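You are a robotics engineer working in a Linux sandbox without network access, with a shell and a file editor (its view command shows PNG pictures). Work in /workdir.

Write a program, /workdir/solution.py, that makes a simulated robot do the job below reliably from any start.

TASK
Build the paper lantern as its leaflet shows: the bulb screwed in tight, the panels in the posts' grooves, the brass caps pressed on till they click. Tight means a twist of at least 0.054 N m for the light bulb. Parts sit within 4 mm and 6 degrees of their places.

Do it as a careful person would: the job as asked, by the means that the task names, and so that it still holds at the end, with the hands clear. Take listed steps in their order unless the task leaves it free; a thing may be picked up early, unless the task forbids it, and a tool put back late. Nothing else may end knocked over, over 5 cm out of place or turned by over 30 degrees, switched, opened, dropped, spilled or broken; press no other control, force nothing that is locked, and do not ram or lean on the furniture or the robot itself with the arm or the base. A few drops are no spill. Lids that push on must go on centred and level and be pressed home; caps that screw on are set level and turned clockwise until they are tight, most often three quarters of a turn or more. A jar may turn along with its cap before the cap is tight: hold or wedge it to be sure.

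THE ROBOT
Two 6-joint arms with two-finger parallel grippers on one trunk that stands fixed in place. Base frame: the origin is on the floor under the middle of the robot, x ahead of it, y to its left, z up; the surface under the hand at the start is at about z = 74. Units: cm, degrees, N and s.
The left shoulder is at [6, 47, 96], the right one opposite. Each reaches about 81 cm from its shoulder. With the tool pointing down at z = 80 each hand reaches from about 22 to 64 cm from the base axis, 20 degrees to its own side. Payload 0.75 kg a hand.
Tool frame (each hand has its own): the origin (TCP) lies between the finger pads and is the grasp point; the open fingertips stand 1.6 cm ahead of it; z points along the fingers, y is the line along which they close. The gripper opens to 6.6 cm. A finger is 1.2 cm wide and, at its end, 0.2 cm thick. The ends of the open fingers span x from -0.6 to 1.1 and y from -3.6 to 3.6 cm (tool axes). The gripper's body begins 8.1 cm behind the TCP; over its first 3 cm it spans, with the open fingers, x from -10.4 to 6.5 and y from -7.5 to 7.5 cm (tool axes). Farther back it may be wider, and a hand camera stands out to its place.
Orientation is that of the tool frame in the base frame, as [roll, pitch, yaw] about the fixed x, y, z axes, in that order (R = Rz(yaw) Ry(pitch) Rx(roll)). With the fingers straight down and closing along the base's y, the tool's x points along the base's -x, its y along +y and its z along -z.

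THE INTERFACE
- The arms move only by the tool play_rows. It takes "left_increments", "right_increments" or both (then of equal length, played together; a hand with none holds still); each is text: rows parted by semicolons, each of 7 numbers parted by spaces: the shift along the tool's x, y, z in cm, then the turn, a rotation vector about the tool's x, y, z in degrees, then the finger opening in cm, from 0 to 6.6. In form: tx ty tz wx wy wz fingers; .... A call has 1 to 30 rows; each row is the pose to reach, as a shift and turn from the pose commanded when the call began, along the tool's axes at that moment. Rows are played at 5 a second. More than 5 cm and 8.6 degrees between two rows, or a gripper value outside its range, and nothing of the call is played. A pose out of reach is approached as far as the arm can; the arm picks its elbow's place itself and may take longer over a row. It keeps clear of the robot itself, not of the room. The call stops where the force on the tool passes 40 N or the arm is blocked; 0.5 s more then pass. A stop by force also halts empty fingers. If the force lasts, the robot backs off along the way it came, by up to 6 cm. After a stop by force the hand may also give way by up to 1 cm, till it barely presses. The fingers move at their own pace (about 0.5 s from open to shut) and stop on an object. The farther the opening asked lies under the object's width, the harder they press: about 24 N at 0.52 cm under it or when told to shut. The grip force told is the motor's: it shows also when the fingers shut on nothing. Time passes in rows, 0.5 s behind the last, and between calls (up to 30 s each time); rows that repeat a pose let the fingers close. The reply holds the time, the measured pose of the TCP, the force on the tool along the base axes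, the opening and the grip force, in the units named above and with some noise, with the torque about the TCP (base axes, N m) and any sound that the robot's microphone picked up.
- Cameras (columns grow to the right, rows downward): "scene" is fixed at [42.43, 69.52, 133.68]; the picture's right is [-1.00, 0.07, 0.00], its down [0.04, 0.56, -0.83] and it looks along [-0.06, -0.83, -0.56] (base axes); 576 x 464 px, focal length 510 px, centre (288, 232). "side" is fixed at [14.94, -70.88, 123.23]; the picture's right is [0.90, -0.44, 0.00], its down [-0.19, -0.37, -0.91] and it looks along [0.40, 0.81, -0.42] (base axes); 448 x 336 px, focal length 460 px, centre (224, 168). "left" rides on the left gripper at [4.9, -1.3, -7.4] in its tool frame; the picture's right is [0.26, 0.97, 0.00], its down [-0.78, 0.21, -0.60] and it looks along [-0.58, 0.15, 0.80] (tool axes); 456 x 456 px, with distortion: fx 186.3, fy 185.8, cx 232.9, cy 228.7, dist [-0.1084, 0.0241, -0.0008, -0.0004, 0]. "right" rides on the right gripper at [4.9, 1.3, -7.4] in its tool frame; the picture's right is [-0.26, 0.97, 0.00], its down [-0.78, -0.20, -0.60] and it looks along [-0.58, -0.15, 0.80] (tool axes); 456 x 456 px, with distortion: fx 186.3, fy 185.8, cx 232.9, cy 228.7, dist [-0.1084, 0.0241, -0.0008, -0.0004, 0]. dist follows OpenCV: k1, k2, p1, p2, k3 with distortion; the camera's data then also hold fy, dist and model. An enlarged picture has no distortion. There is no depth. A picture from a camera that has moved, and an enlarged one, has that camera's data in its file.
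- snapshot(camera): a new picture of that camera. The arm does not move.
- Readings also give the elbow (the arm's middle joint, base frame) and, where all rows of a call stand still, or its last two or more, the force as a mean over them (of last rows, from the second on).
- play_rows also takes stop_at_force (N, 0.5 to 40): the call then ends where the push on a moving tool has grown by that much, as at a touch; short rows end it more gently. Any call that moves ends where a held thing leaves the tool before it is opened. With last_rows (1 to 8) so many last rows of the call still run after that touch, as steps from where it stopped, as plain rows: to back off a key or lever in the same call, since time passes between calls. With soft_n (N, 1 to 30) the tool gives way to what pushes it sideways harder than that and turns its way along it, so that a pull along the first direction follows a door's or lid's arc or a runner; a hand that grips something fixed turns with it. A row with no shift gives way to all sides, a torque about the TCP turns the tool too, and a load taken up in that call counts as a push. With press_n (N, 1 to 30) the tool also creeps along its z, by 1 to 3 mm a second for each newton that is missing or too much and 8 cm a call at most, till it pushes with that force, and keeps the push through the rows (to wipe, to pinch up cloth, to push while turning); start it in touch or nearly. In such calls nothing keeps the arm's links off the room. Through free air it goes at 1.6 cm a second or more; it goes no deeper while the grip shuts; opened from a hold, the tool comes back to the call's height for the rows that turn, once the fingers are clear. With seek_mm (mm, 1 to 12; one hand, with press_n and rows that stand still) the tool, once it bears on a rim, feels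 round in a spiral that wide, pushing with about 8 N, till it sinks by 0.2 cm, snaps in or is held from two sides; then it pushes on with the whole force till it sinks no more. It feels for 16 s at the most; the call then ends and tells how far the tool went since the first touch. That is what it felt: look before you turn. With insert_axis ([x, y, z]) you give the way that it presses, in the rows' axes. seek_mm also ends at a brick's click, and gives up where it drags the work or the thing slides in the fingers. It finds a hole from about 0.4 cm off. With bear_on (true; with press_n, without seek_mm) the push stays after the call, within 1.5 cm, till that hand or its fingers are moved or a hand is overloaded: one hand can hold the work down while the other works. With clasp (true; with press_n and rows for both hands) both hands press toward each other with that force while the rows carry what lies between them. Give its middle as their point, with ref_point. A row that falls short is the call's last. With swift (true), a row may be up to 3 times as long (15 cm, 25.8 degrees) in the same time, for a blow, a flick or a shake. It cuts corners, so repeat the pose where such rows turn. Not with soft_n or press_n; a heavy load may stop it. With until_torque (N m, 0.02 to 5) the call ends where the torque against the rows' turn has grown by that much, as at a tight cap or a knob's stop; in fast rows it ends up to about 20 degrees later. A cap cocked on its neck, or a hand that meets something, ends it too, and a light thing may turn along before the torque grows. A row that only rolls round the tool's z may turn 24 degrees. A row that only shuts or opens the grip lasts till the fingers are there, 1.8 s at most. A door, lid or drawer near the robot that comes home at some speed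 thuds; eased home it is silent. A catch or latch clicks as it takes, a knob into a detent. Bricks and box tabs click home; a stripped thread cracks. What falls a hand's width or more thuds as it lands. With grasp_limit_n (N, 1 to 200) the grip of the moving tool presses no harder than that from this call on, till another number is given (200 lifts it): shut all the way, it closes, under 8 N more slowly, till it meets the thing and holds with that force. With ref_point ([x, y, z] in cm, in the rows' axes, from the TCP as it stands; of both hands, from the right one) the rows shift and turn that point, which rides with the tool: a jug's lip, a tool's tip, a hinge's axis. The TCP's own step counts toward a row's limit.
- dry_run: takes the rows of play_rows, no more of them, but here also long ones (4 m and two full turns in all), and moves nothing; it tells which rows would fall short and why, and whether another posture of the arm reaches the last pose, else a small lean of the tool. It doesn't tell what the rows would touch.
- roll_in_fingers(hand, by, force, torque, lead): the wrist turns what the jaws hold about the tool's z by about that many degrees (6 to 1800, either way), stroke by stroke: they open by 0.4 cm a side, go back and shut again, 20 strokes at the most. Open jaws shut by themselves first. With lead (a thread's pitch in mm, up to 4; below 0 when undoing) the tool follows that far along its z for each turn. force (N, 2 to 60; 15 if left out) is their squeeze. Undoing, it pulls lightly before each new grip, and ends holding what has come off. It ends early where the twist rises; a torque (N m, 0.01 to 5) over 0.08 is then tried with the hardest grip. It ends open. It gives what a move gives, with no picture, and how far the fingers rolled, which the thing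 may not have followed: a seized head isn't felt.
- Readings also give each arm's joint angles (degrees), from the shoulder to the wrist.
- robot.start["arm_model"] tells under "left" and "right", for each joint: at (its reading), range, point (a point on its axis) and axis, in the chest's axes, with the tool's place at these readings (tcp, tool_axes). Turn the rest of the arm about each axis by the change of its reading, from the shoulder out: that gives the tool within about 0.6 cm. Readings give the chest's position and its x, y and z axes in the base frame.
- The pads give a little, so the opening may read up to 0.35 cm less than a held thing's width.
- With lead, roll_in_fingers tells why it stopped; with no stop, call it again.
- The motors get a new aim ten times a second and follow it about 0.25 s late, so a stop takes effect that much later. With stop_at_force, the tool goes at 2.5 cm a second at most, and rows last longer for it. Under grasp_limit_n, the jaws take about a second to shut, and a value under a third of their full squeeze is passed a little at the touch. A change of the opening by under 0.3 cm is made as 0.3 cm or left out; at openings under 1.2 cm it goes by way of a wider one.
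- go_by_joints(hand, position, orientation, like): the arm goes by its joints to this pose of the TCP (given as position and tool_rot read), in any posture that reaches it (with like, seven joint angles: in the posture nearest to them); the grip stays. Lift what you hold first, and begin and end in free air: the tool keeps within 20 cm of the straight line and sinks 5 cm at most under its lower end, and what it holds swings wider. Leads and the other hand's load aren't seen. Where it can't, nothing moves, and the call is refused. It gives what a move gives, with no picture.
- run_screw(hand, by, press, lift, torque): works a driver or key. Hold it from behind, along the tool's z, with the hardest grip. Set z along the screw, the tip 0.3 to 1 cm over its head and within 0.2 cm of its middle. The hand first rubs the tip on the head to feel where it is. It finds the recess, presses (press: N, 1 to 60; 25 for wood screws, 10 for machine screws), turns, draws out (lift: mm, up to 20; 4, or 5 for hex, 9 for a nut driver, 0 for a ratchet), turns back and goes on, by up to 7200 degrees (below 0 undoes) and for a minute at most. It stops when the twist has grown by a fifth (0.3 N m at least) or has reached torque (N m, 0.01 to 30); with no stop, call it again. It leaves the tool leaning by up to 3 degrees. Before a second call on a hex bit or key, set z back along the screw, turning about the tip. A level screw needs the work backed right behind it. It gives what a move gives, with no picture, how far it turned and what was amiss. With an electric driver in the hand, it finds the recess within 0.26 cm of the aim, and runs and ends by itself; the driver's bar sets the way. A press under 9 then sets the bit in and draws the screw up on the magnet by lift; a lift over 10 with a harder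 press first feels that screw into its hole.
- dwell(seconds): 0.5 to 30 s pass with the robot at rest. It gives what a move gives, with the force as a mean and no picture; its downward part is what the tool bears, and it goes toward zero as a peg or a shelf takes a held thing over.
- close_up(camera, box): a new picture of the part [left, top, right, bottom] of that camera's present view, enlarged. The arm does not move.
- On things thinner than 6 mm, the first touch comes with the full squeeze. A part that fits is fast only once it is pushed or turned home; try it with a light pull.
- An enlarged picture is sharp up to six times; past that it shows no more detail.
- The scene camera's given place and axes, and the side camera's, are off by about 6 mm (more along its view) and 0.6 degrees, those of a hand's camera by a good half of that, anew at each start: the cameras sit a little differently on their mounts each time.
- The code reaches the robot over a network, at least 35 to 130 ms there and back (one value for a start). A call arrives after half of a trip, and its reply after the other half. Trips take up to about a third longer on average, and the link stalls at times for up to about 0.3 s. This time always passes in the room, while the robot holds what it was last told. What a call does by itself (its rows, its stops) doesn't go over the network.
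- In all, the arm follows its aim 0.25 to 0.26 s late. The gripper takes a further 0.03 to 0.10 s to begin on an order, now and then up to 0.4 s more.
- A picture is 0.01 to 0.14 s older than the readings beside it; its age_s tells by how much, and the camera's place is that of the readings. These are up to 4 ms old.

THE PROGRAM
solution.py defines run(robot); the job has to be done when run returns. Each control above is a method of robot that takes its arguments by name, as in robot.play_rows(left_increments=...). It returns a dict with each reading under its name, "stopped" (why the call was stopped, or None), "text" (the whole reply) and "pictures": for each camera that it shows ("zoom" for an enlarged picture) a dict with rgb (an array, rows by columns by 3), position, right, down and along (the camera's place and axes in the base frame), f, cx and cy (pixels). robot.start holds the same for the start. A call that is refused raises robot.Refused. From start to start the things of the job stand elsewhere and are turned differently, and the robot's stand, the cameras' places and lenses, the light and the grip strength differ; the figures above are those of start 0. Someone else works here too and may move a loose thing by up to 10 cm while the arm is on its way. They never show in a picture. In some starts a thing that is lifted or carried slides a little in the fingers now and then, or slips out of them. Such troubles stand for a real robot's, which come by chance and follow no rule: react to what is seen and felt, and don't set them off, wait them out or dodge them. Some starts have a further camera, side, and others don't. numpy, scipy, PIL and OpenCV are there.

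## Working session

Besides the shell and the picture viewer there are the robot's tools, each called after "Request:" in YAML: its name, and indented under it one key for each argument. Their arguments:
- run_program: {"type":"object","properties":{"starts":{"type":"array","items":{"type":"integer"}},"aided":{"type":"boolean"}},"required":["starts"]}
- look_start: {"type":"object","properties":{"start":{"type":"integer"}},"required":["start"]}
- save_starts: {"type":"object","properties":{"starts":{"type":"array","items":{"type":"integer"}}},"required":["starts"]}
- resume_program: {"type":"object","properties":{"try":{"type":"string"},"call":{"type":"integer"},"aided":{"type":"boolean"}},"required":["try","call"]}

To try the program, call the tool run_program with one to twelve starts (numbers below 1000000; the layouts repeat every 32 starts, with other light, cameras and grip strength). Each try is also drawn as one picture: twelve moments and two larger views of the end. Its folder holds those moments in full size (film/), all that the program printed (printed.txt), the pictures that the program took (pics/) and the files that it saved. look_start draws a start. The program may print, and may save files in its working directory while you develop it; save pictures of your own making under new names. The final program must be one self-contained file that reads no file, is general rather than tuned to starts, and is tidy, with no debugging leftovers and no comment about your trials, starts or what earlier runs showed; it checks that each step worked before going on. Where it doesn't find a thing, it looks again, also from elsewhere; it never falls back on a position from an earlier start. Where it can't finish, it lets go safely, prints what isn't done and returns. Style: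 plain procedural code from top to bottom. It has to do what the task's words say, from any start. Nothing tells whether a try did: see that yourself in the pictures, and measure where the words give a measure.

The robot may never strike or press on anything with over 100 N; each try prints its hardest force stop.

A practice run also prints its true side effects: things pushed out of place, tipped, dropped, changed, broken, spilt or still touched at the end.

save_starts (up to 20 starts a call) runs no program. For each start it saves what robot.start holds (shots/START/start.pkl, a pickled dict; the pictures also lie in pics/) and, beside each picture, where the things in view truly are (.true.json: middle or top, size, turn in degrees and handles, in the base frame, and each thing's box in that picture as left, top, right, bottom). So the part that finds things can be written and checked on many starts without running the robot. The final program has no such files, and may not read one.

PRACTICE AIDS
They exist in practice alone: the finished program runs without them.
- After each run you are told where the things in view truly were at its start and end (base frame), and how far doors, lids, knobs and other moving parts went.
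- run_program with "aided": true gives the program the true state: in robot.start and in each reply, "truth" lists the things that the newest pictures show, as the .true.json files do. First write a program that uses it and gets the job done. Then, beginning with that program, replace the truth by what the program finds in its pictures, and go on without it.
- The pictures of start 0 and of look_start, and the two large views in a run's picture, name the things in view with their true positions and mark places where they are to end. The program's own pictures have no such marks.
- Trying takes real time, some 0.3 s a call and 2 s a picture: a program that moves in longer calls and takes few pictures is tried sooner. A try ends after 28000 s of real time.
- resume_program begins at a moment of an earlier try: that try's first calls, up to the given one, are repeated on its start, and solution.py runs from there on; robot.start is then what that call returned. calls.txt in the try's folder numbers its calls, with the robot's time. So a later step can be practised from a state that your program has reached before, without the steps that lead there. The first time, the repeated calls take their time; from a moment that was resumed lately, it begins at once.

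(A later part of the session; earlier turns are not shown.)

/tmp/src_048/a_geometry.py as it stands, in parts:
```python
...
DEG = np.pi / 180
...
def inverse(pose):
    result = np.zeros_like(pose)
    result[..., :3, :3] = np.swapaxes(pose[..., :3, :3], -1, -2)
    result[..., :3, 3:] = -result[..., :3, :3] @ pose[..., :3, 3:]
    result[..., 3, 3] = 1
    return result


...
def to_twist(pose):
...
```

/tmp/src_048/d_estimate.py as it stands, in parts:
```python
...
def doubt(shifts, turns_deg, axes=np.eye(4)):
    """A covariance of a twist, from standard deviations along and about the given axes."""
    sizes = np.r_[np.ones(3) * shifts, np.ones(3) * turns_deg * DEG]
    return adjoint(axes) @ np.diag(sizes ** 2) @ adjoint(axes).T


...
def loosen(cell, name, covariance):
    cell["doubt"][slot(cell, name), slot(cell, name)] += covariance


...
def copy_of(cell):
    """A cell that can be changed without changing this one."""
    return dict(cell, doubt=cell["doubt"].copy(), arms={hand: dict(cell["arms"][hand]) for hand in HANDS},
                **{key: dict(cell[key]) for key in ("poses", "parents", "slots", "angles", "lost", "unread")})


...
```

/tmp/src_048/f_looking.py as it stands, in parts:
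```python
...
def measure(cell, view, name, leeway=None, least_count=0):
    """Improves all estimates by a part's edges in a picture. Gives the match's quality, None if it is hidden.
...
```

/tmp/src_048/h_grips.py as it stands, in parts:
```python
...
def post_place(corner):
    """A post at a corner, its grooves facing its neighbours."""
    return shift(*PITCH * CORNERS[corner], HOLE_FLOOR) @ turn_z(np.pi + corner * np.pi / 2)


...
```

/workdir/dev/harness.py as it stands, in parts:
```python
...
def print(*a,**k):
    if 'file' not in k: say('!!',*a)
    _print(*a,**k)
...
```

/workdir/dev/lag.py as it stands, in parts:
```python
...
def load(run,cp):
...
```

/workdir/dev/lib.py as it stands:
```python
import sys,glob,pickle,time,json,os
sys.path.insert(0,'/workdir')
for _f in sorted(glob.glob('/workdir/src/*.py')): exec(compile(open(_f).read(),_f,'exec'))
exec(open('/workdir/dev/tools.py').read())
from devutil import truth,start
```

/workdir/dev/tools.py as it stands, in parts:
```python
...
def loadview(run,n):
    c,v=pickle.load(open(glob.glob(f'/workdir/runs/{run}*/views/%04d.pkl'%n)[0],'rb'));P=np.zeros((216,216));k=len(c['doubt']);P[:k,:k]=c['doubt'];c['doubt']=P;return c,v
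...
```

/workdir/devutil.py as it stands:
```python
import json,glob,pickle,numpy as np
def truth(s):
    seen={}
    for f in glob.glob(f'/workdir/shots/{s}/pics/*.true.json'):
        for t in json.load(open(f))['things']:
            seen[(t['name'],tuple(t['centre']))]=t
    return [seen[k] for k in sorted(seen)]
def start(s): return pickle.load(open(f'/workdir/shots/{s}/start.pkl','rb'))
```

```bash
cd /workdir && cat src/f_looking.py
```

```text
# ---------------------------------------------------------------- measuring parts in pictures

LEAST_QUALITY = 0.42
END_FOR_END = shift(0, 0, 2.5) @ turn_x(np.pi)


def screens(cell, camera, name):
    """The bodies that may hide a part from a camera."""
    bodies = [(pose_of(cell, other), shape_of(other)["boxes"]) for other in parts(cell) if other != name]
    for hand in HANDS:
        links = link_poses(shoulder(cell, hand), joints(cell, hand))
        if camera == hand + " camera":
            bodies += finger_bodies(links[6], cell["arms"][hand]["width"], np.arange(0, 9.1, 0.75), 0.1)
        else:
            bodies += arm_bodies(hand, links, cell["arms"][hand]["width"])
    return bodies + GROUND + cell["scenery"][:2]


def sighting(cell, camera, name):
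    """A part's pose before a camera, its sensitivity and covariance, and the screens in the part's axes."""
    pose, rows = relation(cell, camera, name)
    back = inverse(pose_of(cell, name))
    return (pose, rows, rows @ cell["doubt"] @ rows.T + PICTURE_DOUBT,
            [(back @ body, boxes) for body, boxes in screens(cell, camera, name)])


def measure(cell, view, name, leeway=None, least_count=0):
    """Improves all estimates by a part's edges in a picture. Gives the match's quality, None if it is hidden.

    Where the match is poor, the part may have moved within the leeway (a covariance).
    """
    pose, rows, spread, hiding = sighting(cell, view["camera"], name)
    shape = PLAIN_POST if name in cell["unread"] else shape_of(name)
    fit = match_shape(view, shape, pose, spread, hiding)
    if fit is None or fit["count"] < least_count:
        return None
    if fit["quality"] < 0.55 and leeway is not None:
        wider = match_shape(view, shape, pose, spread + leeway, hiding)
        enough = wider and wider["count"] > (220 if name == "base" else 60)
        if enough and wider["quality"] > max(0.5, fit["quality"] + 0.15):
            loosen(cell, name, leeway)
            fit, spread = wider, spread + leeway
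    if fit["quality"] < LEAST_QUALITY - 0.1 * (name == "racks") or fit["surprise"] > 35:
        return 0.0
    absorb(cell, rows, spread, fit["information"], fit["twist"])
    return fit["quality"]


def slide_doubt(cell, name, shifts, turns_deg):
    """How a held part may move between the pads. One that is held by its ends may also tilt."""
    tilt = 1.2 + 6 * (abs(cell["poses"][name][1, 2]) > 0.7)
    return doubt((shifts, 0.03, shifts), (tilt, turns_deg, tilt), inverse(cell["poses"][name]))


def resting_doubt(name, pose, shifts, turn_deg):
    """How a part may move on the table."""
    axes = inverse(pose) @ shift(*corners_of_shape(shape_of(name), pose).mean(0))
    return doubt((shifts, shifts, 0.02), (0.1, 0.1, turn_deg), axes) + doubt(0.03, 2) * (kind_of(name) in LYING)


def leeway_of(cell, name):
    """How a part may have moved unnoticed."""
    if cell["parents"][name] in HANDS:
        return slide_doubt(cell, name, 0.7, 8)
    if cell["parents"][name] is None:
        return resting_doubt(name, pose_of(cell, name), 0.7, 7)
    return doubt(0.1, 2)


def zoom_box(cell, camera, points):
    """The box of a camera's picture that shows the points, or as many of them as it can."""
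    lens = cell["lenses"][camera]
    pixels = np.clip(to_pixels(lens, apply(inverse(pose_of(cell, camera)), points)), 0, lens["size"])
    low, high = pixels.min(0), pixels.max(0)
    half = lens["size"] / 2 * np.clip(((high - low) / lens["size"]).max(), 1 / 6, 1)
    middle = np.clip((low + high) / 2, half, lens["size"] - half)
    return np.round(np.r_[middle - half, middle + half]).astype(int)


def round_about(points, radius):
    return (np.reshape(points, (-1, 1, 3)) + radius * np.r_[np.eye(3), -np.eye(3)]).reshape(-1, 3)


def corners_of_shape(shape, pose):
    return apply(pose, list(itertools.product(*zip(shape["boxes"].min((0, 1)), shape["boxes"].max((0, 1))))))


def corners_of(cell, name):
    return corners_of_shape(shape_of(name), pose_of(cell, name))


def take_view(cell, camera, points):
    """An enlarged picture of the place where these points are."""
    reply = listen(cell, cell["robot"].close_up(camera=camera.split()[0], box=zoom_box(cell, camera, points).tolist()))
    return make_view(camera, reply["pictures"]["zoom"])


def check_ends(cell, view, name):
    """From afar a cap looks the same end for end. Takes it the other way round if a picture clearly says so."""
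    kept, turned = copy_of(cell), copy_of(cell)
    change_axes(turned, name, END_FOR_END)
    needed = max((measure(kept, view, name, leeway_of(kept, name)) or 0) + 0.15, 0.62)
    if needed < 0.95 and (measure(turned, view, name, leeway_of(turned, name), 60) or 0) > needed:
        change_axes(cell, name, END_FOR_END)


def check_slide(cell, view, name):
    """A post's long edges look the same when it has slid down in the fingers. Tries whether its ends lie lower."""
    pose, _, spread, hiding = sighting(cell, view["camera"], name)
    lengthwise, options = doubt((0, 0, 0.25), 0), [(0, 0)]
    for slide in (0, -0.7, -1.4, -2.1):
        fit = match_shape(view, shape_of(name), pose @ shift(0, 0, slide), spread + lengthwise * (slide < 0),
                          [(shift(0, 0, -slide) @ body, boxes) for body, boxes in hiding])
        if fit:
            merit = (fit["agree"] - 0.3).sum() - fit["surprise"]
            options.append((merit - 6, slide + fit["twist"][2]) if slide else (merit, 0))
    if max(options)[1]:
        cell["poses"][name] = cell["poses"][name] @ shift(0, 0, max(options)[1])
        loosen(cell, name, lengthwise)


def look(cell, camera, names, points):
    """Measures the parts in one picture of the points. Gives each part's quality."""
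    view, qualities = take_view(cell, camera, points), {}
    for name in names:
        if kind_of(name) == "cap" and cell["parents"][name] != "frame" and camera.split()[0] in HANDS:
            check_ends(cell, view, name)
        if kind_of(name) == "post" and cell["parents"][name] in HANDS:
            check_slide(cell, view, name)
        qualities[name] = measure(cell, view, name, leeway_of(cell, name))
    return qualities


# ---------------------------------------------------------------- choosing where to look from

def imagine_view(cell, camera, points):
    lens, box = cell["lenses"][camera], zoom_box(cell, camera, points)
    scale = lens["size"][0] / (box[2] - box[0])
    return dict(lens, focal=lens["focal"] * scale, centre=(lens["centre"] - box[:2]) * scale)


def imagine_look(cell, camera, names, points):
    """Lessens the doubts as a picture would. Gives the number of edge samples of each part."""
    view, counts = imagine_view(cell, camera, points), []
    for name in names:
        pose, rows, spread, hiding = sighting(cell, camera, name)
        samples = edge_samples(view, shape_of(name), pose, hiding)
        counts.append(len(samples[0]))
        if counts[-1] >= 30:
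            _, normals, motion = sample_motion(view, pose, *samples[:2])
            slopes = (normals[:, None] @ motion)[:, 0]
            absorb(cell, rows, spread, 0.4 * slopes.T @ (slopes / sample_variance(view, pose, samples)[:, None]))
    return counts


def viewpoints(cell, hand, point, distances, margin, keep_off=(), count=40):
    """Postures, well clear of everything, in which the hand's camera has a point in sight."""
    rng, n = cell["random"], 2500
    mount, base = cell["poses"][hand + " camera"], shoulder(cell, hand)
    azimuth = heading(point - base[:3, 3]) + rng.normal(0, 50 * DEG, n)
    tools = (tool_turn(azimuth, rng.uniform(-25, 60, n) * DEG) @ turn_x(rng.normal(0, 20 * DEG, n))
             @ turn_z(rng.normal(0, 25 * DEG, n)))
    sight = unit(np.c_[rng.uniform(-0.5, 0.5, n), rng.uniform(-0.55, 0.25, n), np.ones(n)])
    target = apply(mount, sight * rng.uniform(*distances, (n, 1)))
    tools[:, :3, 3] = point - (tools[:, :3, :3] @ target[:, :, None])[..., 0]
    qs = posture(base, tools)
    qs = qs[joint_room(qs) > 3 * DEG][:10 * count]
    if len(qs) == 0:
        return qs
    fixed = room(cell, more=other_arm(cell, hand) + list(keep_off))
    return qs[gaps(arm_at(cell, hand, qs), fixed, margin + 0.1) > margin][:count]


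def imagine_at(cell, hand, q):
    trial = copy_of(cell)
    set_reading(trial, hand, q - joints(cell, hand) + cell["arms"][hand]["read"])
    return trial


def joint_travel(cell, hand, q):
    return np.linalg.norm((q - joints(cell, hand)) * JOINT_REACH, axis=-1)


def go_look(cell, hand, q):
    return travel(cell, hand, q, hold=1, opening=6.6)


def calibrate(cell, hand):
    """Looks at the base from very different postures, till the hand's true pose follows from its joints."""
    camera, done = hand + " camera", 0
    for _ in range(14):
        socket, gains = apply(pose_of(cell, "base"), (0, 0, 3)), []
        qs = viewpoints(cell, hand, socket, (20, 42), 5.5 if done < 3 else 4, count=120)
        for q in qs:
            trial = imagine_at(cell, hand, q)
            spread = sighting(trial, camera, "base")[2]
            shown = imagine_look(trial, camera, ["base"], corners_of(cell, "base"))[0]
            gains.append(np.linalg.slogdet(spread)[1] - np.linalg.slogdet(sighting(trial, camera, "base")[2])[1]
                         - 20 * (shown < 400) - joint_travel(cell, hand, q) / (6 if done < 2 else 60))
        if len(qs) and go_look(cell, hand, qs[np.argmax(gains)]):
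            check_places(cell, ["base"] * (done < 4))
            border = 1 + 2 * point_doubt(cell, camera, "base", [(0, 0, 0)])
            seen = look(cell, camera, ["base"], round_about(corners_of(cell, "base"), border))["base"]
            done += bool(seen)
            check_places(cell, ["base"] * (not seen))
        if done == 8:
            return
    insist(done > 4, f"the {hand} hand does not see the base")


def sharpen(cell, name, against, points, tolerance, names, helper=None, keep_off=(), rounds=4, without=()):
    """Looks at the named parts till some points of one are known well against another frame.

    The helper is a hand that may go elsewhere to look. Gives each part's best quality, None if it was hidden.
    """
    qualities, used = dict.fromkeys(names), set(without)
    border = 2.0 if kind_of(name) == "post" and holder_of(cell, name) else 0.6
    for done in range(rounds):
        before = point_doubt(cell, against, name, points)
        if qualities[name] is not None and before < tolerance:
            break
        shown = round_about(np.concatenate([corners_of(cell, part) for part in names]), border)
        options = [(camera, None) for camera in cell["lenses"] if camera not in used]
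        if helper:
            middle = apply(pose_of(cell, name), points).mean(0)
            options += [(helper + " camera", q) for q in viewpoints(cell, helper, middle, (14, 34), 3, keep_off, 20)]
        worth = []
        for camera, q in options:
            trial = copy_of(cell) if q is None else imagine_at(cell, helper, q)
            count = imagine_look(trial, camera, names, shown)[names.index(name)]
            after = point_doubt(trial, against, name, points)
            gain = np.log(max(before, 0.8 * tolerance) / max(after, 0.8 * tolerance))
            effort = 0 if q is None else 0.15 + joint_travel(cell, helper, q) / 400
            worth.append(gain + 0.4 * min(count / 150, 1) * (count >= 30 and qualities[name] is None) - effort)
        if not options or (done and max(worth) < 0.05):
            break
        camera, q = options[np.argmax(worth)]
        if q is None or go_look(cell, helper, q):
            used.add(camera)
            for part, quality in look(cell, camera, names, shown).items():
                qualities[part] = quality if qualities[part] is None else max(qualities[part], quality or 0)
    return qualities
```

```bash
cd /workdir && ./lg 048_start143 | grep -E "is_seated|let_go" | cut -c1-170; ls runs/048_start143/views | grep -E "^03[3-9].*jpg" | tr '\n' ' '; ./vw 048_start143 3 560 334 335 341 342 344 345 368 370 371
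```

```text
[90 206s] let_go left base [40.73  6.52 74.08] yaw -1.1 tilt 0.2 lean 18 az 16
[107 236s] let_go left bulb [ 31.47 -12.93  74.82] yaw 59.8 tilt 78.8 lean 29 az -100
[124 266s] let_go right bulb [40.71  6.41 77.77] yaw 105.6 tilt 1.2 lean 59 az 104
[128 269s]   -> is_seated bulb 0 True mm [ 0.3 -0.3  0. ] deg [ -0.1  -0.3 111.4]
[239 455s] let_go left post 1 [46.05  0.95 75.02] yaw 88.2 tilt 1.0 lean 30 az -90
[243 458s]   -> is_seated post 1 3 True mm [ 0.3 -0.   1.3] deg [ 0.4 -0.  -0.8]
[261 491s] let_go left post 4 [35.03  1.16 74.95] yaw -0.8 tilt 0.3 lean 30 az 1
[264 494s]   -> is_seated post 4 2 True mm [-0. -0.  1.] deg [-0.2 -0.1 -0.1]
[282 526s] let_go left post 2 [46.3  11.64 74.94] yaw 179.7 tilt 1.8 lean 20 az -90
[285 529s]   -> is_seated post 2 0 True mm [0.1 0.1 0.6] deg [-0.8  0.3  0.8]
[315 589s] let_go left post 3 [35.42 11.95 74.81] yaw -91.2 tilt 0.6 lean 32 az -92
[318 592s]   -> is_seated post 3 1 True mm [ 0.1 -0.2 -0.7] deg [-0.  -0.1  0.1]
[338 640s] let_go left panel 2 [35.55  6.38 77.33] yaw 88.9 tilt 0.4 lean 11 az -89
[345 647s]   -> is_seated panel 2 1 True mm [-2.3 -0.9  4.9] deg [ 0.2  0.6 -0.4]
[365 688s] let_go left panel 1 [41.21 11.74 77.43] yaw -1.2 tilt 0.7 lean -11 az -5
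[371 698s]   -> is_seated panel 1 0 True mm [ 1.9 -0.9  5.2] deg [-0.   0.   0.4]
[699 1462s] let_go left panel 3 [46.15  6.31 77.08] yaw 89.3 tilt 0.5 lean -29 az -90
[703 1465s]   -> is_seated panel 3 3 True mm [-0.3  0.6  0.2] deg [ -0.4   1.7 179.4]
[1514 3297s] let_go left panel 4 [55.23 19.66 76.42] yaw 91.8 tilt 2.1 lean -53 az -89
0334.jpg 0335.jpg 0341.jpg 0342.jpg 0344.jpg 0345.jpg 0347.jpg 0352.jpg 0354.jpg 0355.jpg 0361.jpg 0362.jpg 0368.jpg 0370.jpg 0371.jpg 0373.jpg 0378.jpg 0380.jpg 0386.jpg 0387.jpg 0388.jpg 0391.jpg 0392.jpg 0393.jpg 0397.jpg 0399.jpg 
```

View /tmp/m.png

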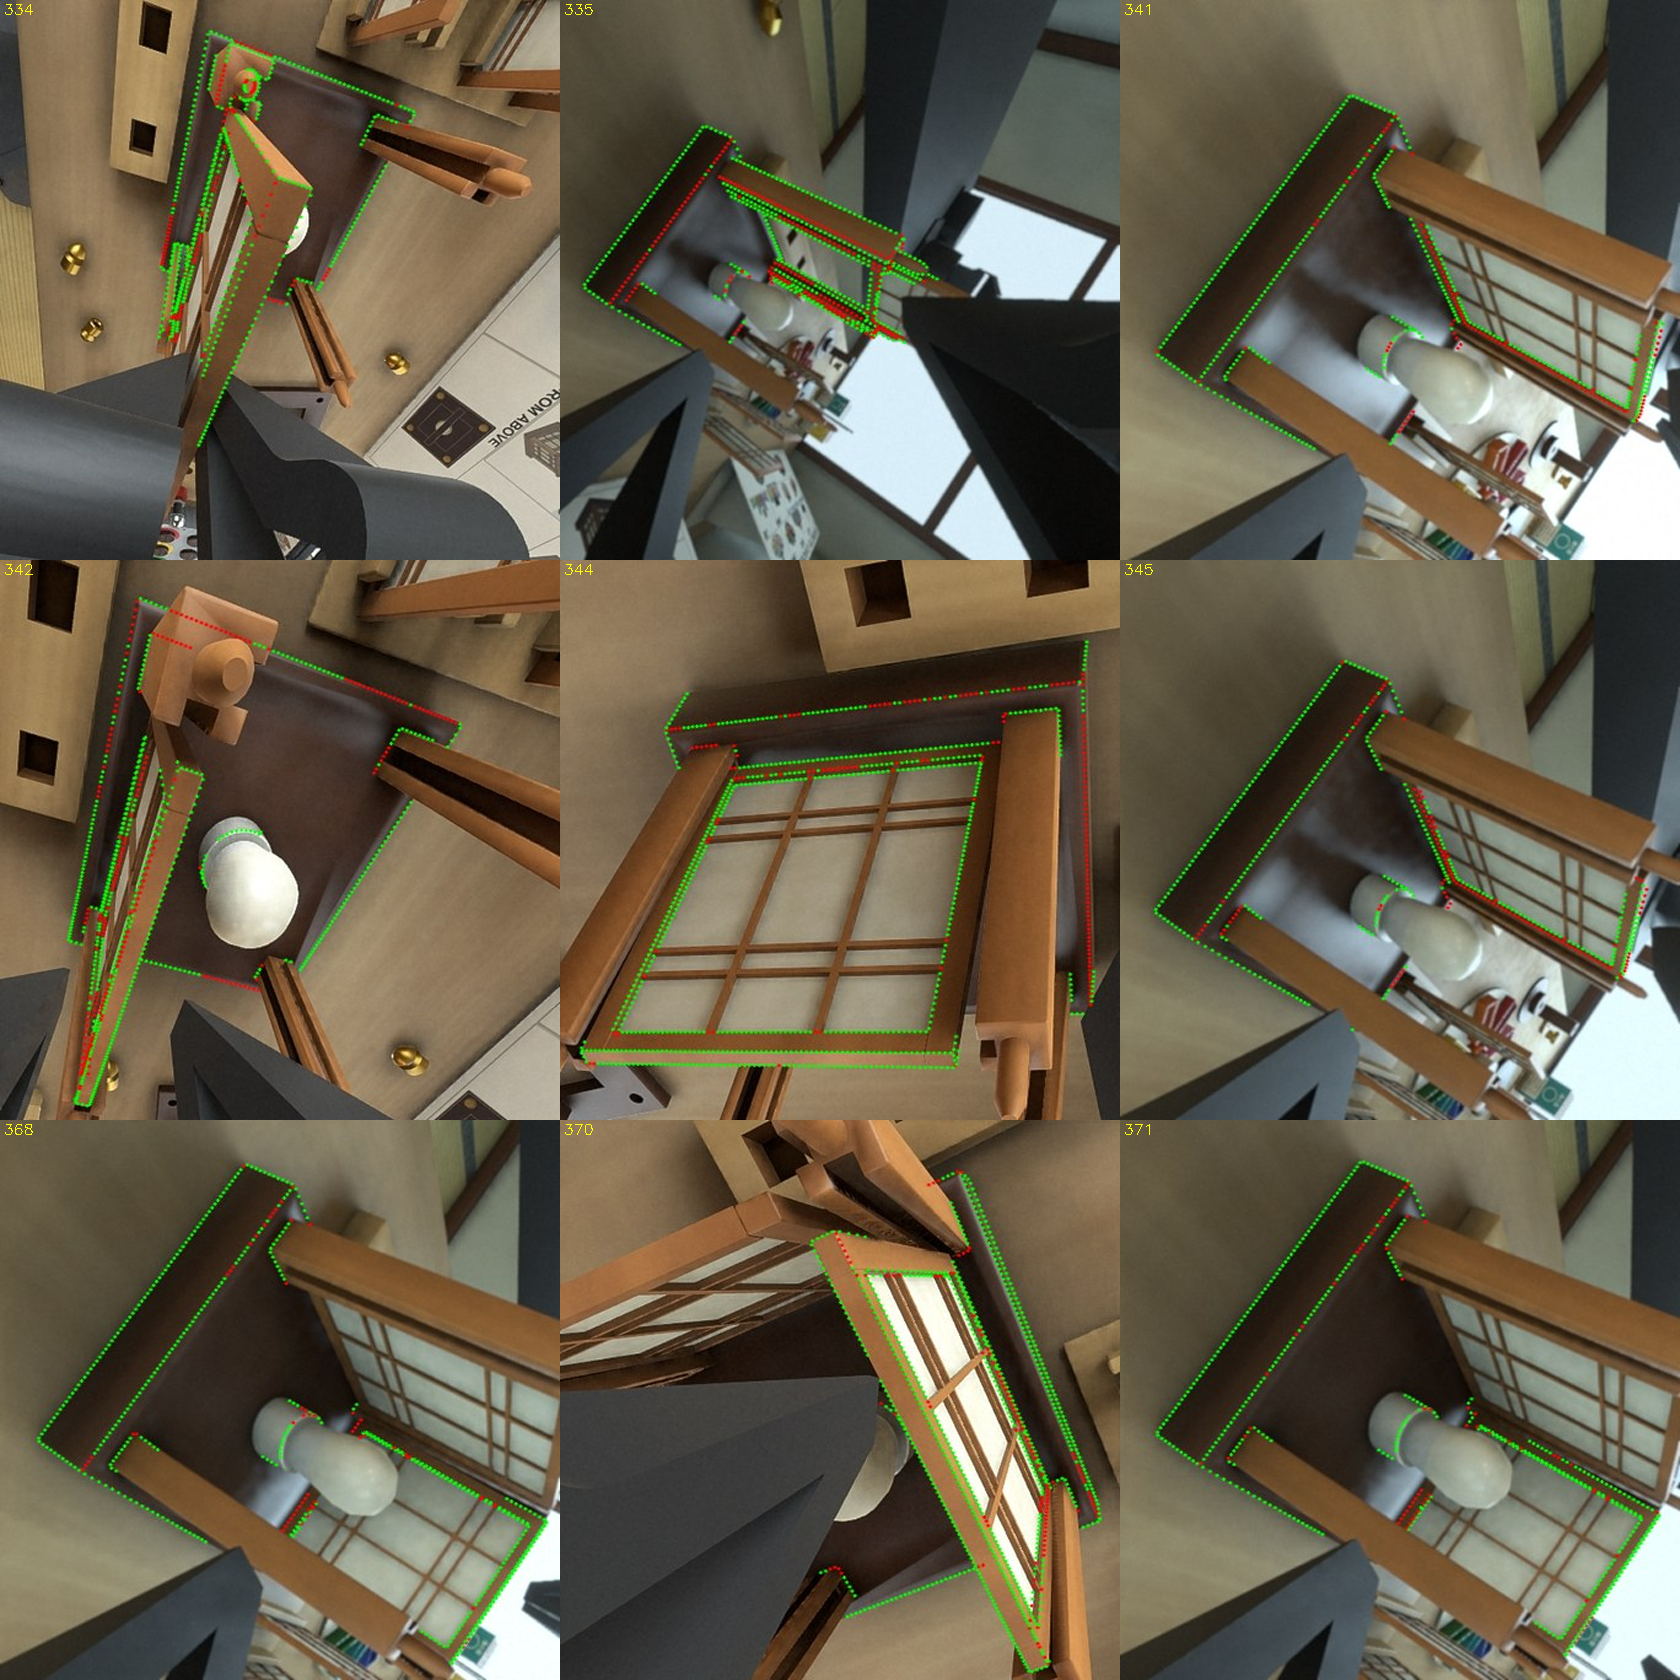

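```bash
cd /workdir && ./lg 048_start143 see | awk -F'[[ ]' '$2>=285 && $2<=345' | grep -v "base q" | cut -c1-150; cat src/b_shapes.py | sed -n 1,145p
```

```text
[285 529s]    see 285 left post 2 q0.77 n233 s3  [0.01 0.01 0.06] [-0.8  0.3  0.8]
[285 529s]   -> is_seated post 2 0 True mm [0.1 0.1 0.6] deg [-0.8  0.3  0.8]
[285 529s] CHECKPOINT fit_next 4
[285 529s] ===== fit_next post
[285 529s] pick_up left post 3 lean 30 az 92 at [0.26 0.   9.65] [30.63 18.22 74.11] yaw 91.8 tilt 0.2
[288 540s]    see 288 scene post 3 q0.70 n245 s0  [-0. -0.  0.] [-0.1  0.   0.1]
[293 546s]    see 293 left post 3 q0.73 n275 s0  [-0.17 -0.03  0.  ] [-0.3  1.  -0.6]
[293 546s]   -> line_up None sd 0.144 mm [307.2 181.5 784. ] deg [-0.6  0.7 91.1]
[293 546s]   -> pick_up width 1.49
[297 559s]    see 297 left post 3 q0.74 n249 s0  [-0.01  0.03 -0.  ] [ 0.1 -0.1 -0.1]
[297 559s]   -> line_up base sd 0.053 mm [-51.1  52.9  39.6] deg [  0.1  -9.1 -89.8]
[299 561s]   -> hover mm [ 0.   1.  -0.4] deg [ 0.  -0.1  0.3]
[300 562s]   -> ease_in mm [2.4 3.7 3.4] deg [ 0.6 -0.1 -0.4] F [-0.55  0.58 -1.2 ] read [ 5.7 -3.9  4.1]
[301 566s]   -> ease_in mm [4.2 2.  6.1] deg [ 0.9 -0.6 -0.4] F [-0.28  0.29 -1.5 ] read [-5.4  2.7  9.2]
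[302 567s]   -> ease_in mm [ 0.2 -1.2 -2.3] deg [-0.5  0.2 -0.2] F [0. 0. 0.] read [ 0.  -0.8 -4.7]
[306 575s]    see 306 right post 3 q0.83 n369 s0  [-0.16  0.12  0.02] [-0.   1.1 -0.5]
[308 582s]    see 308 right post 3 q0.65 n239 s3  [-0.02  0.07  0.  ] [0.7 0.4 0.4]
[309 582s]    see 309 right post 3 q0.67 n239 s1  [ 0.    0.01 -0.  ] [0.  0.  0.3]
[309 582s]   -> line_up base sd 0.022 mm [-55.5  53.6  38.4] deg [ -7.3   0.7 -89.4]
[310 584s]   -> hover mm [ 0.5  0.6 -0.4] deg [ 0.1 -0.  -0.1]
[311 585s]   -> ease_in mm [-0.4  0.1 -1.4] deg [ 0.2  0.4 -0.3] F [ 0.58  0.55 -1.2 ] read [-5.5 -0.3  5.2]
[312 587s]   -> ease_in mm [-3.   0.8 -2.9] deg [ 0.1  0.5 -0.5] F [ 0.29  0.28 -1.5 ] read [ 5.5 -5.4 -2.7]
[313 588s]   -> ease_in mm [-2.9  0.9 -1.9] deg [0.1 0.4 0.2] F [-0.  -0.  -1.5] read [1.3 0.5 4.8]
[314 589s]   -> ease_in mm [-0.9  0.5  1. ] deg [ 0. -0. -0.] F [-0. -0. -3.] read [-0.1  1.6 11.4]
[315 589s]    see 315 left post 3 q0.80 n176 s1  [ 0.13 -0.09 -0.14] [-0.4 -0.5  0.1]
[315 589s]   -> line_up base sd 0.137 mm [-55.1  53.9   7.8] deg [ -0.7  -0.1 -90.1]
[315 589s] let_go left post 3 [35.42 11.95 74.81] yaw -91.2 tilt 0.6 lean 32 az -92
[318 592s]    see 318 left post 3 q0.81 n190 s1  [ 0.01 -0.02 -0.07] [-0.  -0.1  0.1]
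[318 592s]   -> is_seated post 3 1 True mm [ 0.1 -0.2 -0.7] deg [-0.  -0.1  0.1]
[318 592s] CHECKPOINT fit_next 5
[318 592s] ===== fit_next panel
[318 592s] pick_up left panel 2 lean 10 az -100 at [-0.3   0.   12.15] [46.78 20.13 74.47] yaw 90.1 tilt 1.7
[320 606s]    see 320 left panel 2 q0.65 n435 s4  [ 0.03  0.03 -0.14] [-0.1 -0.1 -0.3]
[326 612s]    see 326 left panel 2 q0.74 n315 s0  [ 0.01 -0.03 -0.05] [-0.3 -0.1 -0.1]
[326 612s]   -> line_up None sd 0.152 mm [468.3 201.2 788.3] deg [ 1.3  1.  90. ]
[326 612s]   -> pick_up width 0.40
[328 617s]    see 328 left post 3 q0.77 n52 s0  [ 0.01  0.01 -0.  ] [ 0.2 -0.2 -0.1]
[328 617s]    see 328 left post 4 q0.74 n66 s1  [-0.01 -0.   -0.  ] [-0.1 -0.2  0.8]
[328 617s]    see 328 left panel 2 q0.66 n299 s0  [ 0.03  0.07 -0.02] [ 0.3 -0.1 -0.2]
[328 617s]   -> line_up base sd 0.077 mm [-66.    4.5 195.1] deg [  0.4   0.  100.9]
[329 619s]   -> hover mm [-0.6  0.6 -1.5] deg [ 0.1 -0.  -0.3]
[330 620s]   -> ease_in mm [-1.   0.4  0.5] deg [ 0.   0.  -0.2] F [0. 0. 0.] read [ 6.8 -8.9  2.5]
[331 626s]   -> ease_in mm [-1.1  0.2 -1.2] deg [0.1 0.2 0.1] F [0. 0. 0.] read [ 7.9 -9.1  2.2]
[332 629s]   -> ease_in mm [ 1.4  0.3 -2. ] deg [ 0.3 -0.4  0.2] F [0. 0. 0.] read [-7.3  7.7 -4.1]
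[333 634s]   -> ease_in mm [-0.7 -1.1 -0.9] deg [ 0.1  0.  -0.2] F [0. 0. 0.] read [  8.6 -10.4   3.3]
[334 634s]    see 334 left post 3 q0.63 n83 s1  [-0.02  0.01  0.01] [-0.7  0.2 -0.3]
[334 634s]    see 334 left post 4 q0.86 n45 s2  [-0.03 -0.    0.01] [0.7 0.5 0.3]
[334 634s]    see 334 left panel 2 q0.73 n271 s0  [0.   0.02 0.  ] [ 0.1 -0.  -0. ]
[335 634s]    see 335 right post 3 q0.50 n178 s1  [-0.01  0.01  0.02] [-0.1 -0.   0.1]
[335 634s]    see 335 right post 4 q0.63 n216 s2  [ 0.    0.01 -0.02] [-0.2  0.1  0.6]
[335 634s]    see 335 right panel 2 q0.64 n72 s1  [-0.01 -0.02 -0.04] [ 0.  -0.  -0.1]
[335 634s]   -> line_up base sd 0.037 mm [-53.1  -0.9 150.2] deg [ 0.1  0.2 89.7]
[335 634s]   -> in_grooves True [[[0.67, -0.01], [10.47, -0.04]], [[0.35, 10.29], [0.04, 0.5]]]
[336 637s]   -> ease_in mm [-0.6 -0.1 -1.5] deg [ 0.   0.2 -0.2] F [-0. -0. -0.] read [ 0.8 -1.6  2.7]
[337 638s]   -> ease_in mm [-0.7  0.1 -0.6] deg [ 0.   0.2 -0.3] F [-0. -0. -0.] read [ 1.6 -1.3  2.1]
[338 640s]   -> ease_in mm [-1.7 -1.8  5. ] deg [-0.2  0.3 -0.1] F [-0. -0. -1.] read [ 1.  -0.5 11.6]
[338 640s] let_go left panel 2 [35.55  6.38 77.33] yaw 88.9 tilt 0.4 lean 11 az -89
[341 643s]    see 341 right panel 2 q0.57 n207 s9  [-0.04 -0.12  0.47] [-0.1  0.2 -0.1]
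[342 643s]    see 342 left panel 2 q0.67 n396 s6  [-0.07  0.02  0.08] [ 0.3  0.  -0.1]
[344 647s]    see 344 left panel 2 q0.83 n559 s7  [-0.19 -0.    0.61] [ 0.2  0.6 -0.3]
[345 647s]    see 345 right panel 2 q0.53 n200 s13  [-0.03 -0.1  -0.12] [ 0.  -0.  -0.1]
[345 647s]   -> is_seated panel 2 1 True mm [-2.3 -0.9  4.9] deg [ 0.2  0.6 -0.4]
[345 647s] CHECKPOINT fit_next 6
[345 647s] ===== fit_next panel
[345 647s] pick_up left panel 1 lean -10 az 80 at [-0.3   0.   12.05] [42.76 20.1  74.48] yaw 90.1 tilt 1.8


# ---------------------------------------------------------------- the shapes of the parts
# A shape has lines (two ends and the normals of the two faces that meet there), perhaps the profile
# of a turned body, and boxes (low and high corner) that it fills. Each part stands on its z = 0.

CORNERS = np.array([(1, 1), (-1, 1), (-1, -1), (1, -1)])
PITCH = 5.44
BASE_TOP, HOLE_FLOOR, SOCKET_TOP = 2.8, 0.8, 4.78
POST_SHOULDER, POST_TIP = 15.48, 17.6
PANEL_HALF, PANEL_HEIGHT = 4.9, 13.4
PLATE, HANDLE_LOW, HANDLE_TOP = 1.0, 3.22, 4.63
POST_TOP = HOLE_FLOOR + POST_SHOULDER
KNOB, KNOB_HEIGHT = 0.85, 1.85
SLOTS = {**{f"post {k + 1}": shift(0, y, 0) for k, y in enumerate((-7.8, -2.6, 2.6, 7.8))},
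         **{f"panel {k + 1}": flat_pose(x, 4.5, np.pi / 2, 0.4) for k, x in enumerate((12, 16, 20, 24))}}


def outline(points, normal):
    points = np.array(points, float)
    return [(start, end, normal, normal) for start, end in zip(points, np.roll(points, -1, 0))]


def circle(x, y, z, radius, normal=Z):
    angles = np.arange(20) * np.pi / 10
    return outline([(x + 1.008 * radius * np.cos(a), y + 1.008 * radius * np.sin(a), z) for a in angles], normal)


def prism(points, low, high):
    """The edges of an upright prism whose cross-section runs anticlockwise."""
    points = np.c_[points, np.zeros(len(points))]
    ends = np.roll(points, -1, 0)
    normals = unit(np.cross(ends - points, Z))
    lines = []
    for start, end, normal, before in zip(points, ends, normals, np.roll(normals, 1, 0)):
        lines.append((start + high * Z, end + high * Z, normal, Z))
        lines.append((start + low * Z, end + low * Z, normal, -Z))
        if np.cross(before, normal)[2] > 0:
            lines.append((start + low * Z, start + high * Z, before, normal))
    return lines


def block(x, y, low, high):
    return (-x, -y, low), (x, y, high)


def make_shape(lines, solid, profile=None, more_boxes=()):
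    return {"lines": np.array(lines, float).reshape(-1, 4, 3), "solid": np.array(solid, float).reshape(-1, 2, 3),
            "profile": None if profile is None else np.array(profile, float),
            "boxes": np.array(list(solid) + list(more_boxes), float).reshape(-1, 2, 3)}


def base_shape():
    lines = prism(7.0 * CORNERS, 0.035, 2.71) + circle(0, 0, SOCKET_TOP, 0.935)
    for corner in CORNERS:
        lines += outline(np.c_[PITCH * corner + 0.84 * CORNERS, [BASE_TOP] * 4], Z)
    socket = [(1.59, BASE_TOP), (1.59, SOCKET_TOP - 0.05), (0.9, SOCKET_TOP - 0.05)]
    return make_shape(lines, [block(7, 7, 0, BASE_TOP - 0.03)], socket, [block(1.5, 1.5, BASE_TOP, SOCKET_TOP)])


def post_shape(grooved=True):
    """The grooves face the post's own +x and +y."""
    half = [(0.8, -0.8)] + grooved * [(0.8, -0.303), (0.4, -0.303), (0.4, 0.303), (0.8, 0.303)]
    section = half + [(0.8, 0.8)] + [(y, x) for x, y in half[::-1]] + [(-0.8, -0.8)]
    pin = [(0.355, POST_SHOULDER), (0.355, 17.1), (0.164, POST_TIP), (0, POST_TIP)]
    return make_shape(prism(section, 0, POST_SHOULDER), [block(0.8, 0.8, 0, POST_SHOULDER)], pin,
                      [block(0.33, 0.33, POST_SHOULDER, POST_TIP)])


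def panel_shape():
    """The panel's own x runs along its width."""
    lines = prism(CORNERS * (PANEL_HALF, 0.25), 0, PANEL_HEIGHT)
    window = np.array([(4.23 * a, 0, PANEL_HEIGHT / 2 + 6.02 * b) for a, b in CORNERS])
    for start, end in zip(window, np.roll(window, -1, 0)):
        inward = unit(np.cross(end - start, Y))
        lines.append((start, end, inward, inward))
    lines += outline(window + 0.25 * Y, Y) + outline(window - 0.25 * Y, -Y)
    return make_shape(lines, [], None, [block(PANEL_HALF, 0.25, 0, PANEL_HEIGHT)])


def frame_shape():
    """The handle runs along the frame's own x."""
    lines = prism(6.7 * CORNERS, 0, PLATE) + prism(4.125 * CORNERS[::-1], 0, PLATE)
    lines += prism(CORNERS * (5.74, 0.61), HANDLE_LOW, HANDLE_TOP)
    boxes = [block(5.74, 0.61, HANDLE_LOW, HANDLE_TOP)]
    for a, b in CORNERS:
        lines += circle(PITCH * a, PITCH * b, PLATE, 0.425) + circle(PITCH * a, PITCH * b, 0, 0.425, -Z)
    for low, high in ((4.125, 6.7), (-6.7, -4.125)):
        boxes += [((low, -6.7, 0), (high, 6.7, PLATE)), ((-6.7, low, 0), (6.7, high, PLATE)),
                  ((0.9 * (low + high) / 2 - 0.6, -0.5, PLATE), (0.9 * (low + high) / 2 + 0.6, 0.5, HANDLE_LOW))]
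    return make_shape(lines, boxes)


def racks_shape():
    """The racks of the posts and the panels. They are known by the outlines of what stands in them."""
    lines, solid = [], []
    for name, place in SLOTS.items():
        half, top = ((0.8, 0.8), POST_SHOULDER) if "post" in name else ((0.25, PANEL_HALF), PANEL_HEIGHT + 0.4)
        lines += prism(place[:2, 3] + CORNERS * half, 2.2, top)
        solid.append((np.r_[place[:2, 3] - half, 0], np.r_[place[:2, 3] + half, top]))
    wood = [block(2.05, 10.6, 0, 2.2), ((9.9, -1, 0), (26.1, 10, 0.4)), ((10.8, 0.5, 0.4), (25.2, 8.5, 2.5))]
    return dict(make_shape(lines, solid), boxes=np.array(wood))


def cap_shape():
    profile = [(0, 0), (0.76, 0), (0.85, 0.09), (0.85, 1.19), (0.6, 1.39), (0.85, 1.85), (0.62, 2.34), (0.05, 2.71),
               (0, 2.71)]
    return make_shape(circle(0, 0, 0, 0.49, -Z), [], profile, [block(0.8, 0.8, 0, 2.6)])


def bulb_shape():
    profile = [(0, 0), (0.3, 0.07), (0.62, 0.3), (0.78, 0.55), (0.78, 1.76), (1.14, 1.76), (1.29, 2.3), (1.47, 3.63),
               (1.74, 4.87), (1.74, 5.84), (1.25, 6.9), (0.45, 7.33), (0, 7.38)]
    return make_shape([], [], profile, [block(0.75, 0.75, 0, 1.76), block(1.35, 1.35, 1.76, 3.6),
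                                        block(1.65, 1.65, 3.6, 7.2)])


SHAPES = {"base": base_shape(), "post": post_shape(), "panel": panel_shape(), "frame": frame_shape(),
          "cap": cap_shape(), "bulb": bulb_shape(), "racks": racks_shape()}
PLAIN_POST = post_shape(False)
GROOVE_LINE = make_shape([((0.8, 0, 2.5), (0.8, 0, POST_SHOULDER - 0.3), X, X)], [])


def kind_of(name):
    return name.rstrip("0123456789 ")


def shape_of(name):
    return SHAPES[kind_of(name)]


# ---------------------------------------------------------------- the shape of an arm

FINGER_TIP = 1.55
TIPS = np.array([0.3, 0, FINGER_TIP])
HAND_BODY = np.array([((-2.5, -7.5, -11.2), (3.2, 7.5, -8.1)), ((-3, -3, -18), (3.5, 3, -11.2)),
                      ((-10.8, -2.6, -15), (-2.5, 2.6, -9))])
CAMERA_STALK = np.array([((3.2, 0.1, -10), (6.3, 2.5, -6.3))])
ARM_LINKS = {1: [((-2.5, -3.5, 0), (2.5, 3.5, 30)), ((-2.5, -3.5, 27), (9, 3.5, 33))],
             2: [((-2.6, -3.3, 0), (2.6, 3.3, 30))], 4: [((-2.8, -3, -2.5), (2.8, 3, 4))]}


def mirrored(boxes):
    return np.sort(boxes * (1, -1, 1), axis=1)
```

```bash
cd /workdir && cat > /tmp/t2.py <<'E'
exec(open('/workdir/dev/lib.py').read())
for n in (318,328,334,335,341,342,344,345,354,355,361,362,368,370,371):
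    cell,view=loadview('048_start143',n)
    for name,corner in (('post 3',1),('post 4',2)):
        c=copy_of(cell)
        loosen(c,name,doubt((0.03,0.03,0.4),(2,2,3)))
        q=measure(c,view,name)
        t=to_twist(inverse(post_place(corner))@c['poses'][name])
        print(n,name,q and round(q,2),np.round(t[:3],2),np.round(t[3:]/DEG,1),end=' | ')
    print()
E
python3 /tmp/t2.py; python3 - <<'E'
import pickle,numpy as np,glob
from PIL import Image
exec(open('/workdir/dev/lib.py').read())
ims=[]
for n,box in ((334,(0.3,0,0.6,0.3)),(342,(0.15,0,0.55,0.4)),(344,(0.65,0.15,1,0.5)),(344,(0.15,0.2,0.5,0.55))):
    cell,view=loadview('048_start143',n)
    im=Image.open(f'/workdir/runs/048_start143/views/{n:04d}.jpg')
    d=pickle.load(open(f'/workdir/runs/048_start143/views/{n:04d}.pkl','rb'))
    print(type(d), [type(x) for x in d] if not isinstance(d,dict) else d.keys(), view.keys())
    break
E
```

```text
318 post 3 0.84 [ 0.01 -0.01 -0.07] [-0.1  0.1 -1.2] | 318 post 4 0.85 [-0.01 -0.   -0.07] [ 0.2 -0.2  0.1] | 
328 post 3 0.78 [ 0.   -0.02 -0.18] [ 0.3 -0.1  0. ] | 328 post 4 0.74 [-0.   -0.   -0.11] [-0.3 -0.2  1.4] | 
334 post 3 0.65 [ 0.   -0.01 -0.01] [-0.5  0.1 -0.1] | 334 post 4 0.8 [-0.01 -0.   -0.19] [-2.8  0.3  1.4] | 
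335 post 3 0.52 [ 0.   -0.01  0.12] [-0.3 -1.5  0.2] | 335 post 4 0.63 [-0.04 -0.01 -0.01] [-1.2 -0.3  1.1] | 
341 post 3 0.62 [ 0.01 -0.04  0.15] [-0.3 -2.3  0.2] | 341 post 4 0.73 [-0.02  0.02  0.07] [ 1.6  0.1 -0.2] | 
342 post 3 0.8 [ 0.01 -0.02  0.03] [-0.1 -2.8  0.3] | 342 post 4 0.51 [-0.03  0.   -0.2 ] [-1.4  1.5  1.2] | 
344 post 3 0.81 [ 0.01 -0.01 -0.19] [-0.9 -2.6  0.9] | 344 post 4 0.8 [-0.01 -0.   -0.02] [2.9 1.1 1.7] | 
345 post 3 0.63 [ 0.01 -0.04  0.15] [ 0.  -3.2 -0.5] | 345 post 4 0.73 [-0.02  0.01  0.08] [1.8 0.3 0.3] | 
354 post 3 None [ 0.   -0.01 -0.02] [-0.7 -0.1 -0.1] | 354 post 4 None [-0.02 -0.    0.1 ] [0.2 0.4 1.4] | 
355 post 3 0.6 [ 0.   -0.01  0.14] [-0.1 -3.3 -2.2] | 355 post 4 0.71 [-0.02  0.    0.12] [2.2 0.6 1.1] | 
361 post 3 None [ 0.01 -0.03 -0.02] [-1.  -0.4 -1. ] | 361 post 4 None [-0.02 -0.    0.1 ] [0.3 0.5 1.4] | 
362 post 3 0.73 [ 0.03 -0.07 -0.08] [ 0.9 -1.6 -9.8] | 362 post 4 0.75 [-0.02  0.    0.09] [ 2.1 -0.5  0.7] | 
368 post 3 0.8 [ 0.02 -0.06  0.23] [ 1.3 -0.3 -0.7] | 368 post 4 0.76 [-0.01  0.01  0.1 ] [ 1.5 -1.4  2.1] | 
370 post 3 0.82 [ 0.03 -0.05 -0.09] [ 2.7 -2.6 -0.1] | 370 post 4 None [-0.02 -0.    0.1 ] [0.3 0.5 1.4] | 
371 post 3 0.68 [ 0.01 -0.04  0.2 ] [ 1.9 -1.5  0.4] | 371 post 4 0.69 [-0.01  0.01  0.1 ] [ 1.5 -1.4  1.1] | 
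<class 'tuple'> [<class 'dict'>, <class 'dict'>] dict_keys(['camera', 'rgb', 'dist', 'focal', 'centre', 'size', 'id', 'fits'])
```

```bash
cd /workdir && cat > /tmp/t3.py <<'E'
import glob,re,numpy as np
rows={}
for f in sorted(glob.glob('/workdir/runs/0[34]*_start*/log.txt')):
    L=open(f).read().split('\n'); last=None
    for l in L:
        m=re.search(r'-> ease_in mm \[([^\]]*)\].*read \[([^\]]*)\]',l)
        if m: last=(float(m[1].split()[2]),float(m[2].split()[2]))
        m=re.search(r'is_seated (\w+) .*(True|False) mm \[([^\]]*)\]',l)
        if m: rows.setdefault(m[1],[]).append((f.split('/')[-2],l.split()[0],m[2],[float(x) for x in m[3].split()],last))
for k,r in rows.items():
    z=np.array([x[3][2] for x in r]); a=np.array([np.hypot(*x[3][:2]) for x in r])
    print(k,len(r),np.percentile(z,[0,1,5,50,95,99,100]).round(1),np.percentile(a,[50,95,99,100]).round(1))
    if k in('panel','post','frame'):
        for x in r:
            if abs(x[3][2])>2.5 or x[2]=='False': print('   ',x)
e=np.array([x[4] for x in rows['panel'] if x[4]]); print(np.percentile(e,[0,5,50,90,95,99,100],axis=0).T.round(1))
print([(x[0],x[1],x[4],x[3][2]) for x in rows['panel'] if x[4] and x[4][0]>2.8])
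E
python3 /tmp/t3.py
```

```text
cap 404 [-1.5  0.8  1.4  2.3  3.2  3.9  4.5] [1.  2.5 3.6 5.5]
bulb 120 [-1.4 -1.2 -0.3  0.8  1.2  1.8  2. ] [0.4 0.9 2.4 2.9]
post 467 [-1.  -0.5  0.   0.9  1.5  2.4  2.9] [0.1 0.4 0.7 2.7]
    ('032_start36', '[241', 'True', [-0.4, -0.1, 2.7], (0.8, 9.3))
    ('034_start68', '[259', 'True', [-0.4, -0.1, 2.9], (0.7, 8.8))
    ('035_start68', '[224', 'True', [-0.4, -0.1, 2.9], (0.6, 8.5))
    ('047_start132', '[256', 'True', [-0.3, -0.1, 2.9], (0.3, 11.0))
    ('047_start133', '[264', 'False', [0.0, 0.0, 0.0], (1.9, 10.8))
panel 448 [-4.1 -1.1 -0.8  0.3  1.3  2.   5.2] [0.8 1.7 2.7 3.2]
    ('031_start35', '[358', 'False', [-0.5, -0.0, -4.1], (0.9, 8.7))
    ('031_start42', '[364', 'False', [0.2, -0.9, 4.3], (1.9, 5.4))
    ('046_start119', '[324', 'True', [0.9, 0.2, 2.7], (1.1, 6.2))
    ('048_start143', '[345', 'True', [-2.3, -0.9, 4.9], (5.0, 11.6))
    ('048_start143', '[371', 'True', [1.9, -0.9, 5.2], (5.9, 11.5))
frame 101 [-0.9 -0.8 -0.3  0.3  1.1  1.9  1.9] [0.9 1.9 2.4 4. ]
[[-11.9  -4.3   0.9   1.6   1.7   2.4   6.8]
 [ -3.6   1.8   6.1   9.    9.8  11.6  14.7]]
[('047_start134', '[339', (5.0, 11.7), 0.1), ('048_start133', '[326', (6.8, 14.7), 0.4), ('048_start143', '[345', (5.0, 11.6), 4.9), ('048_start143', '[371', (5.9, 11.5), 5.2)]
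```

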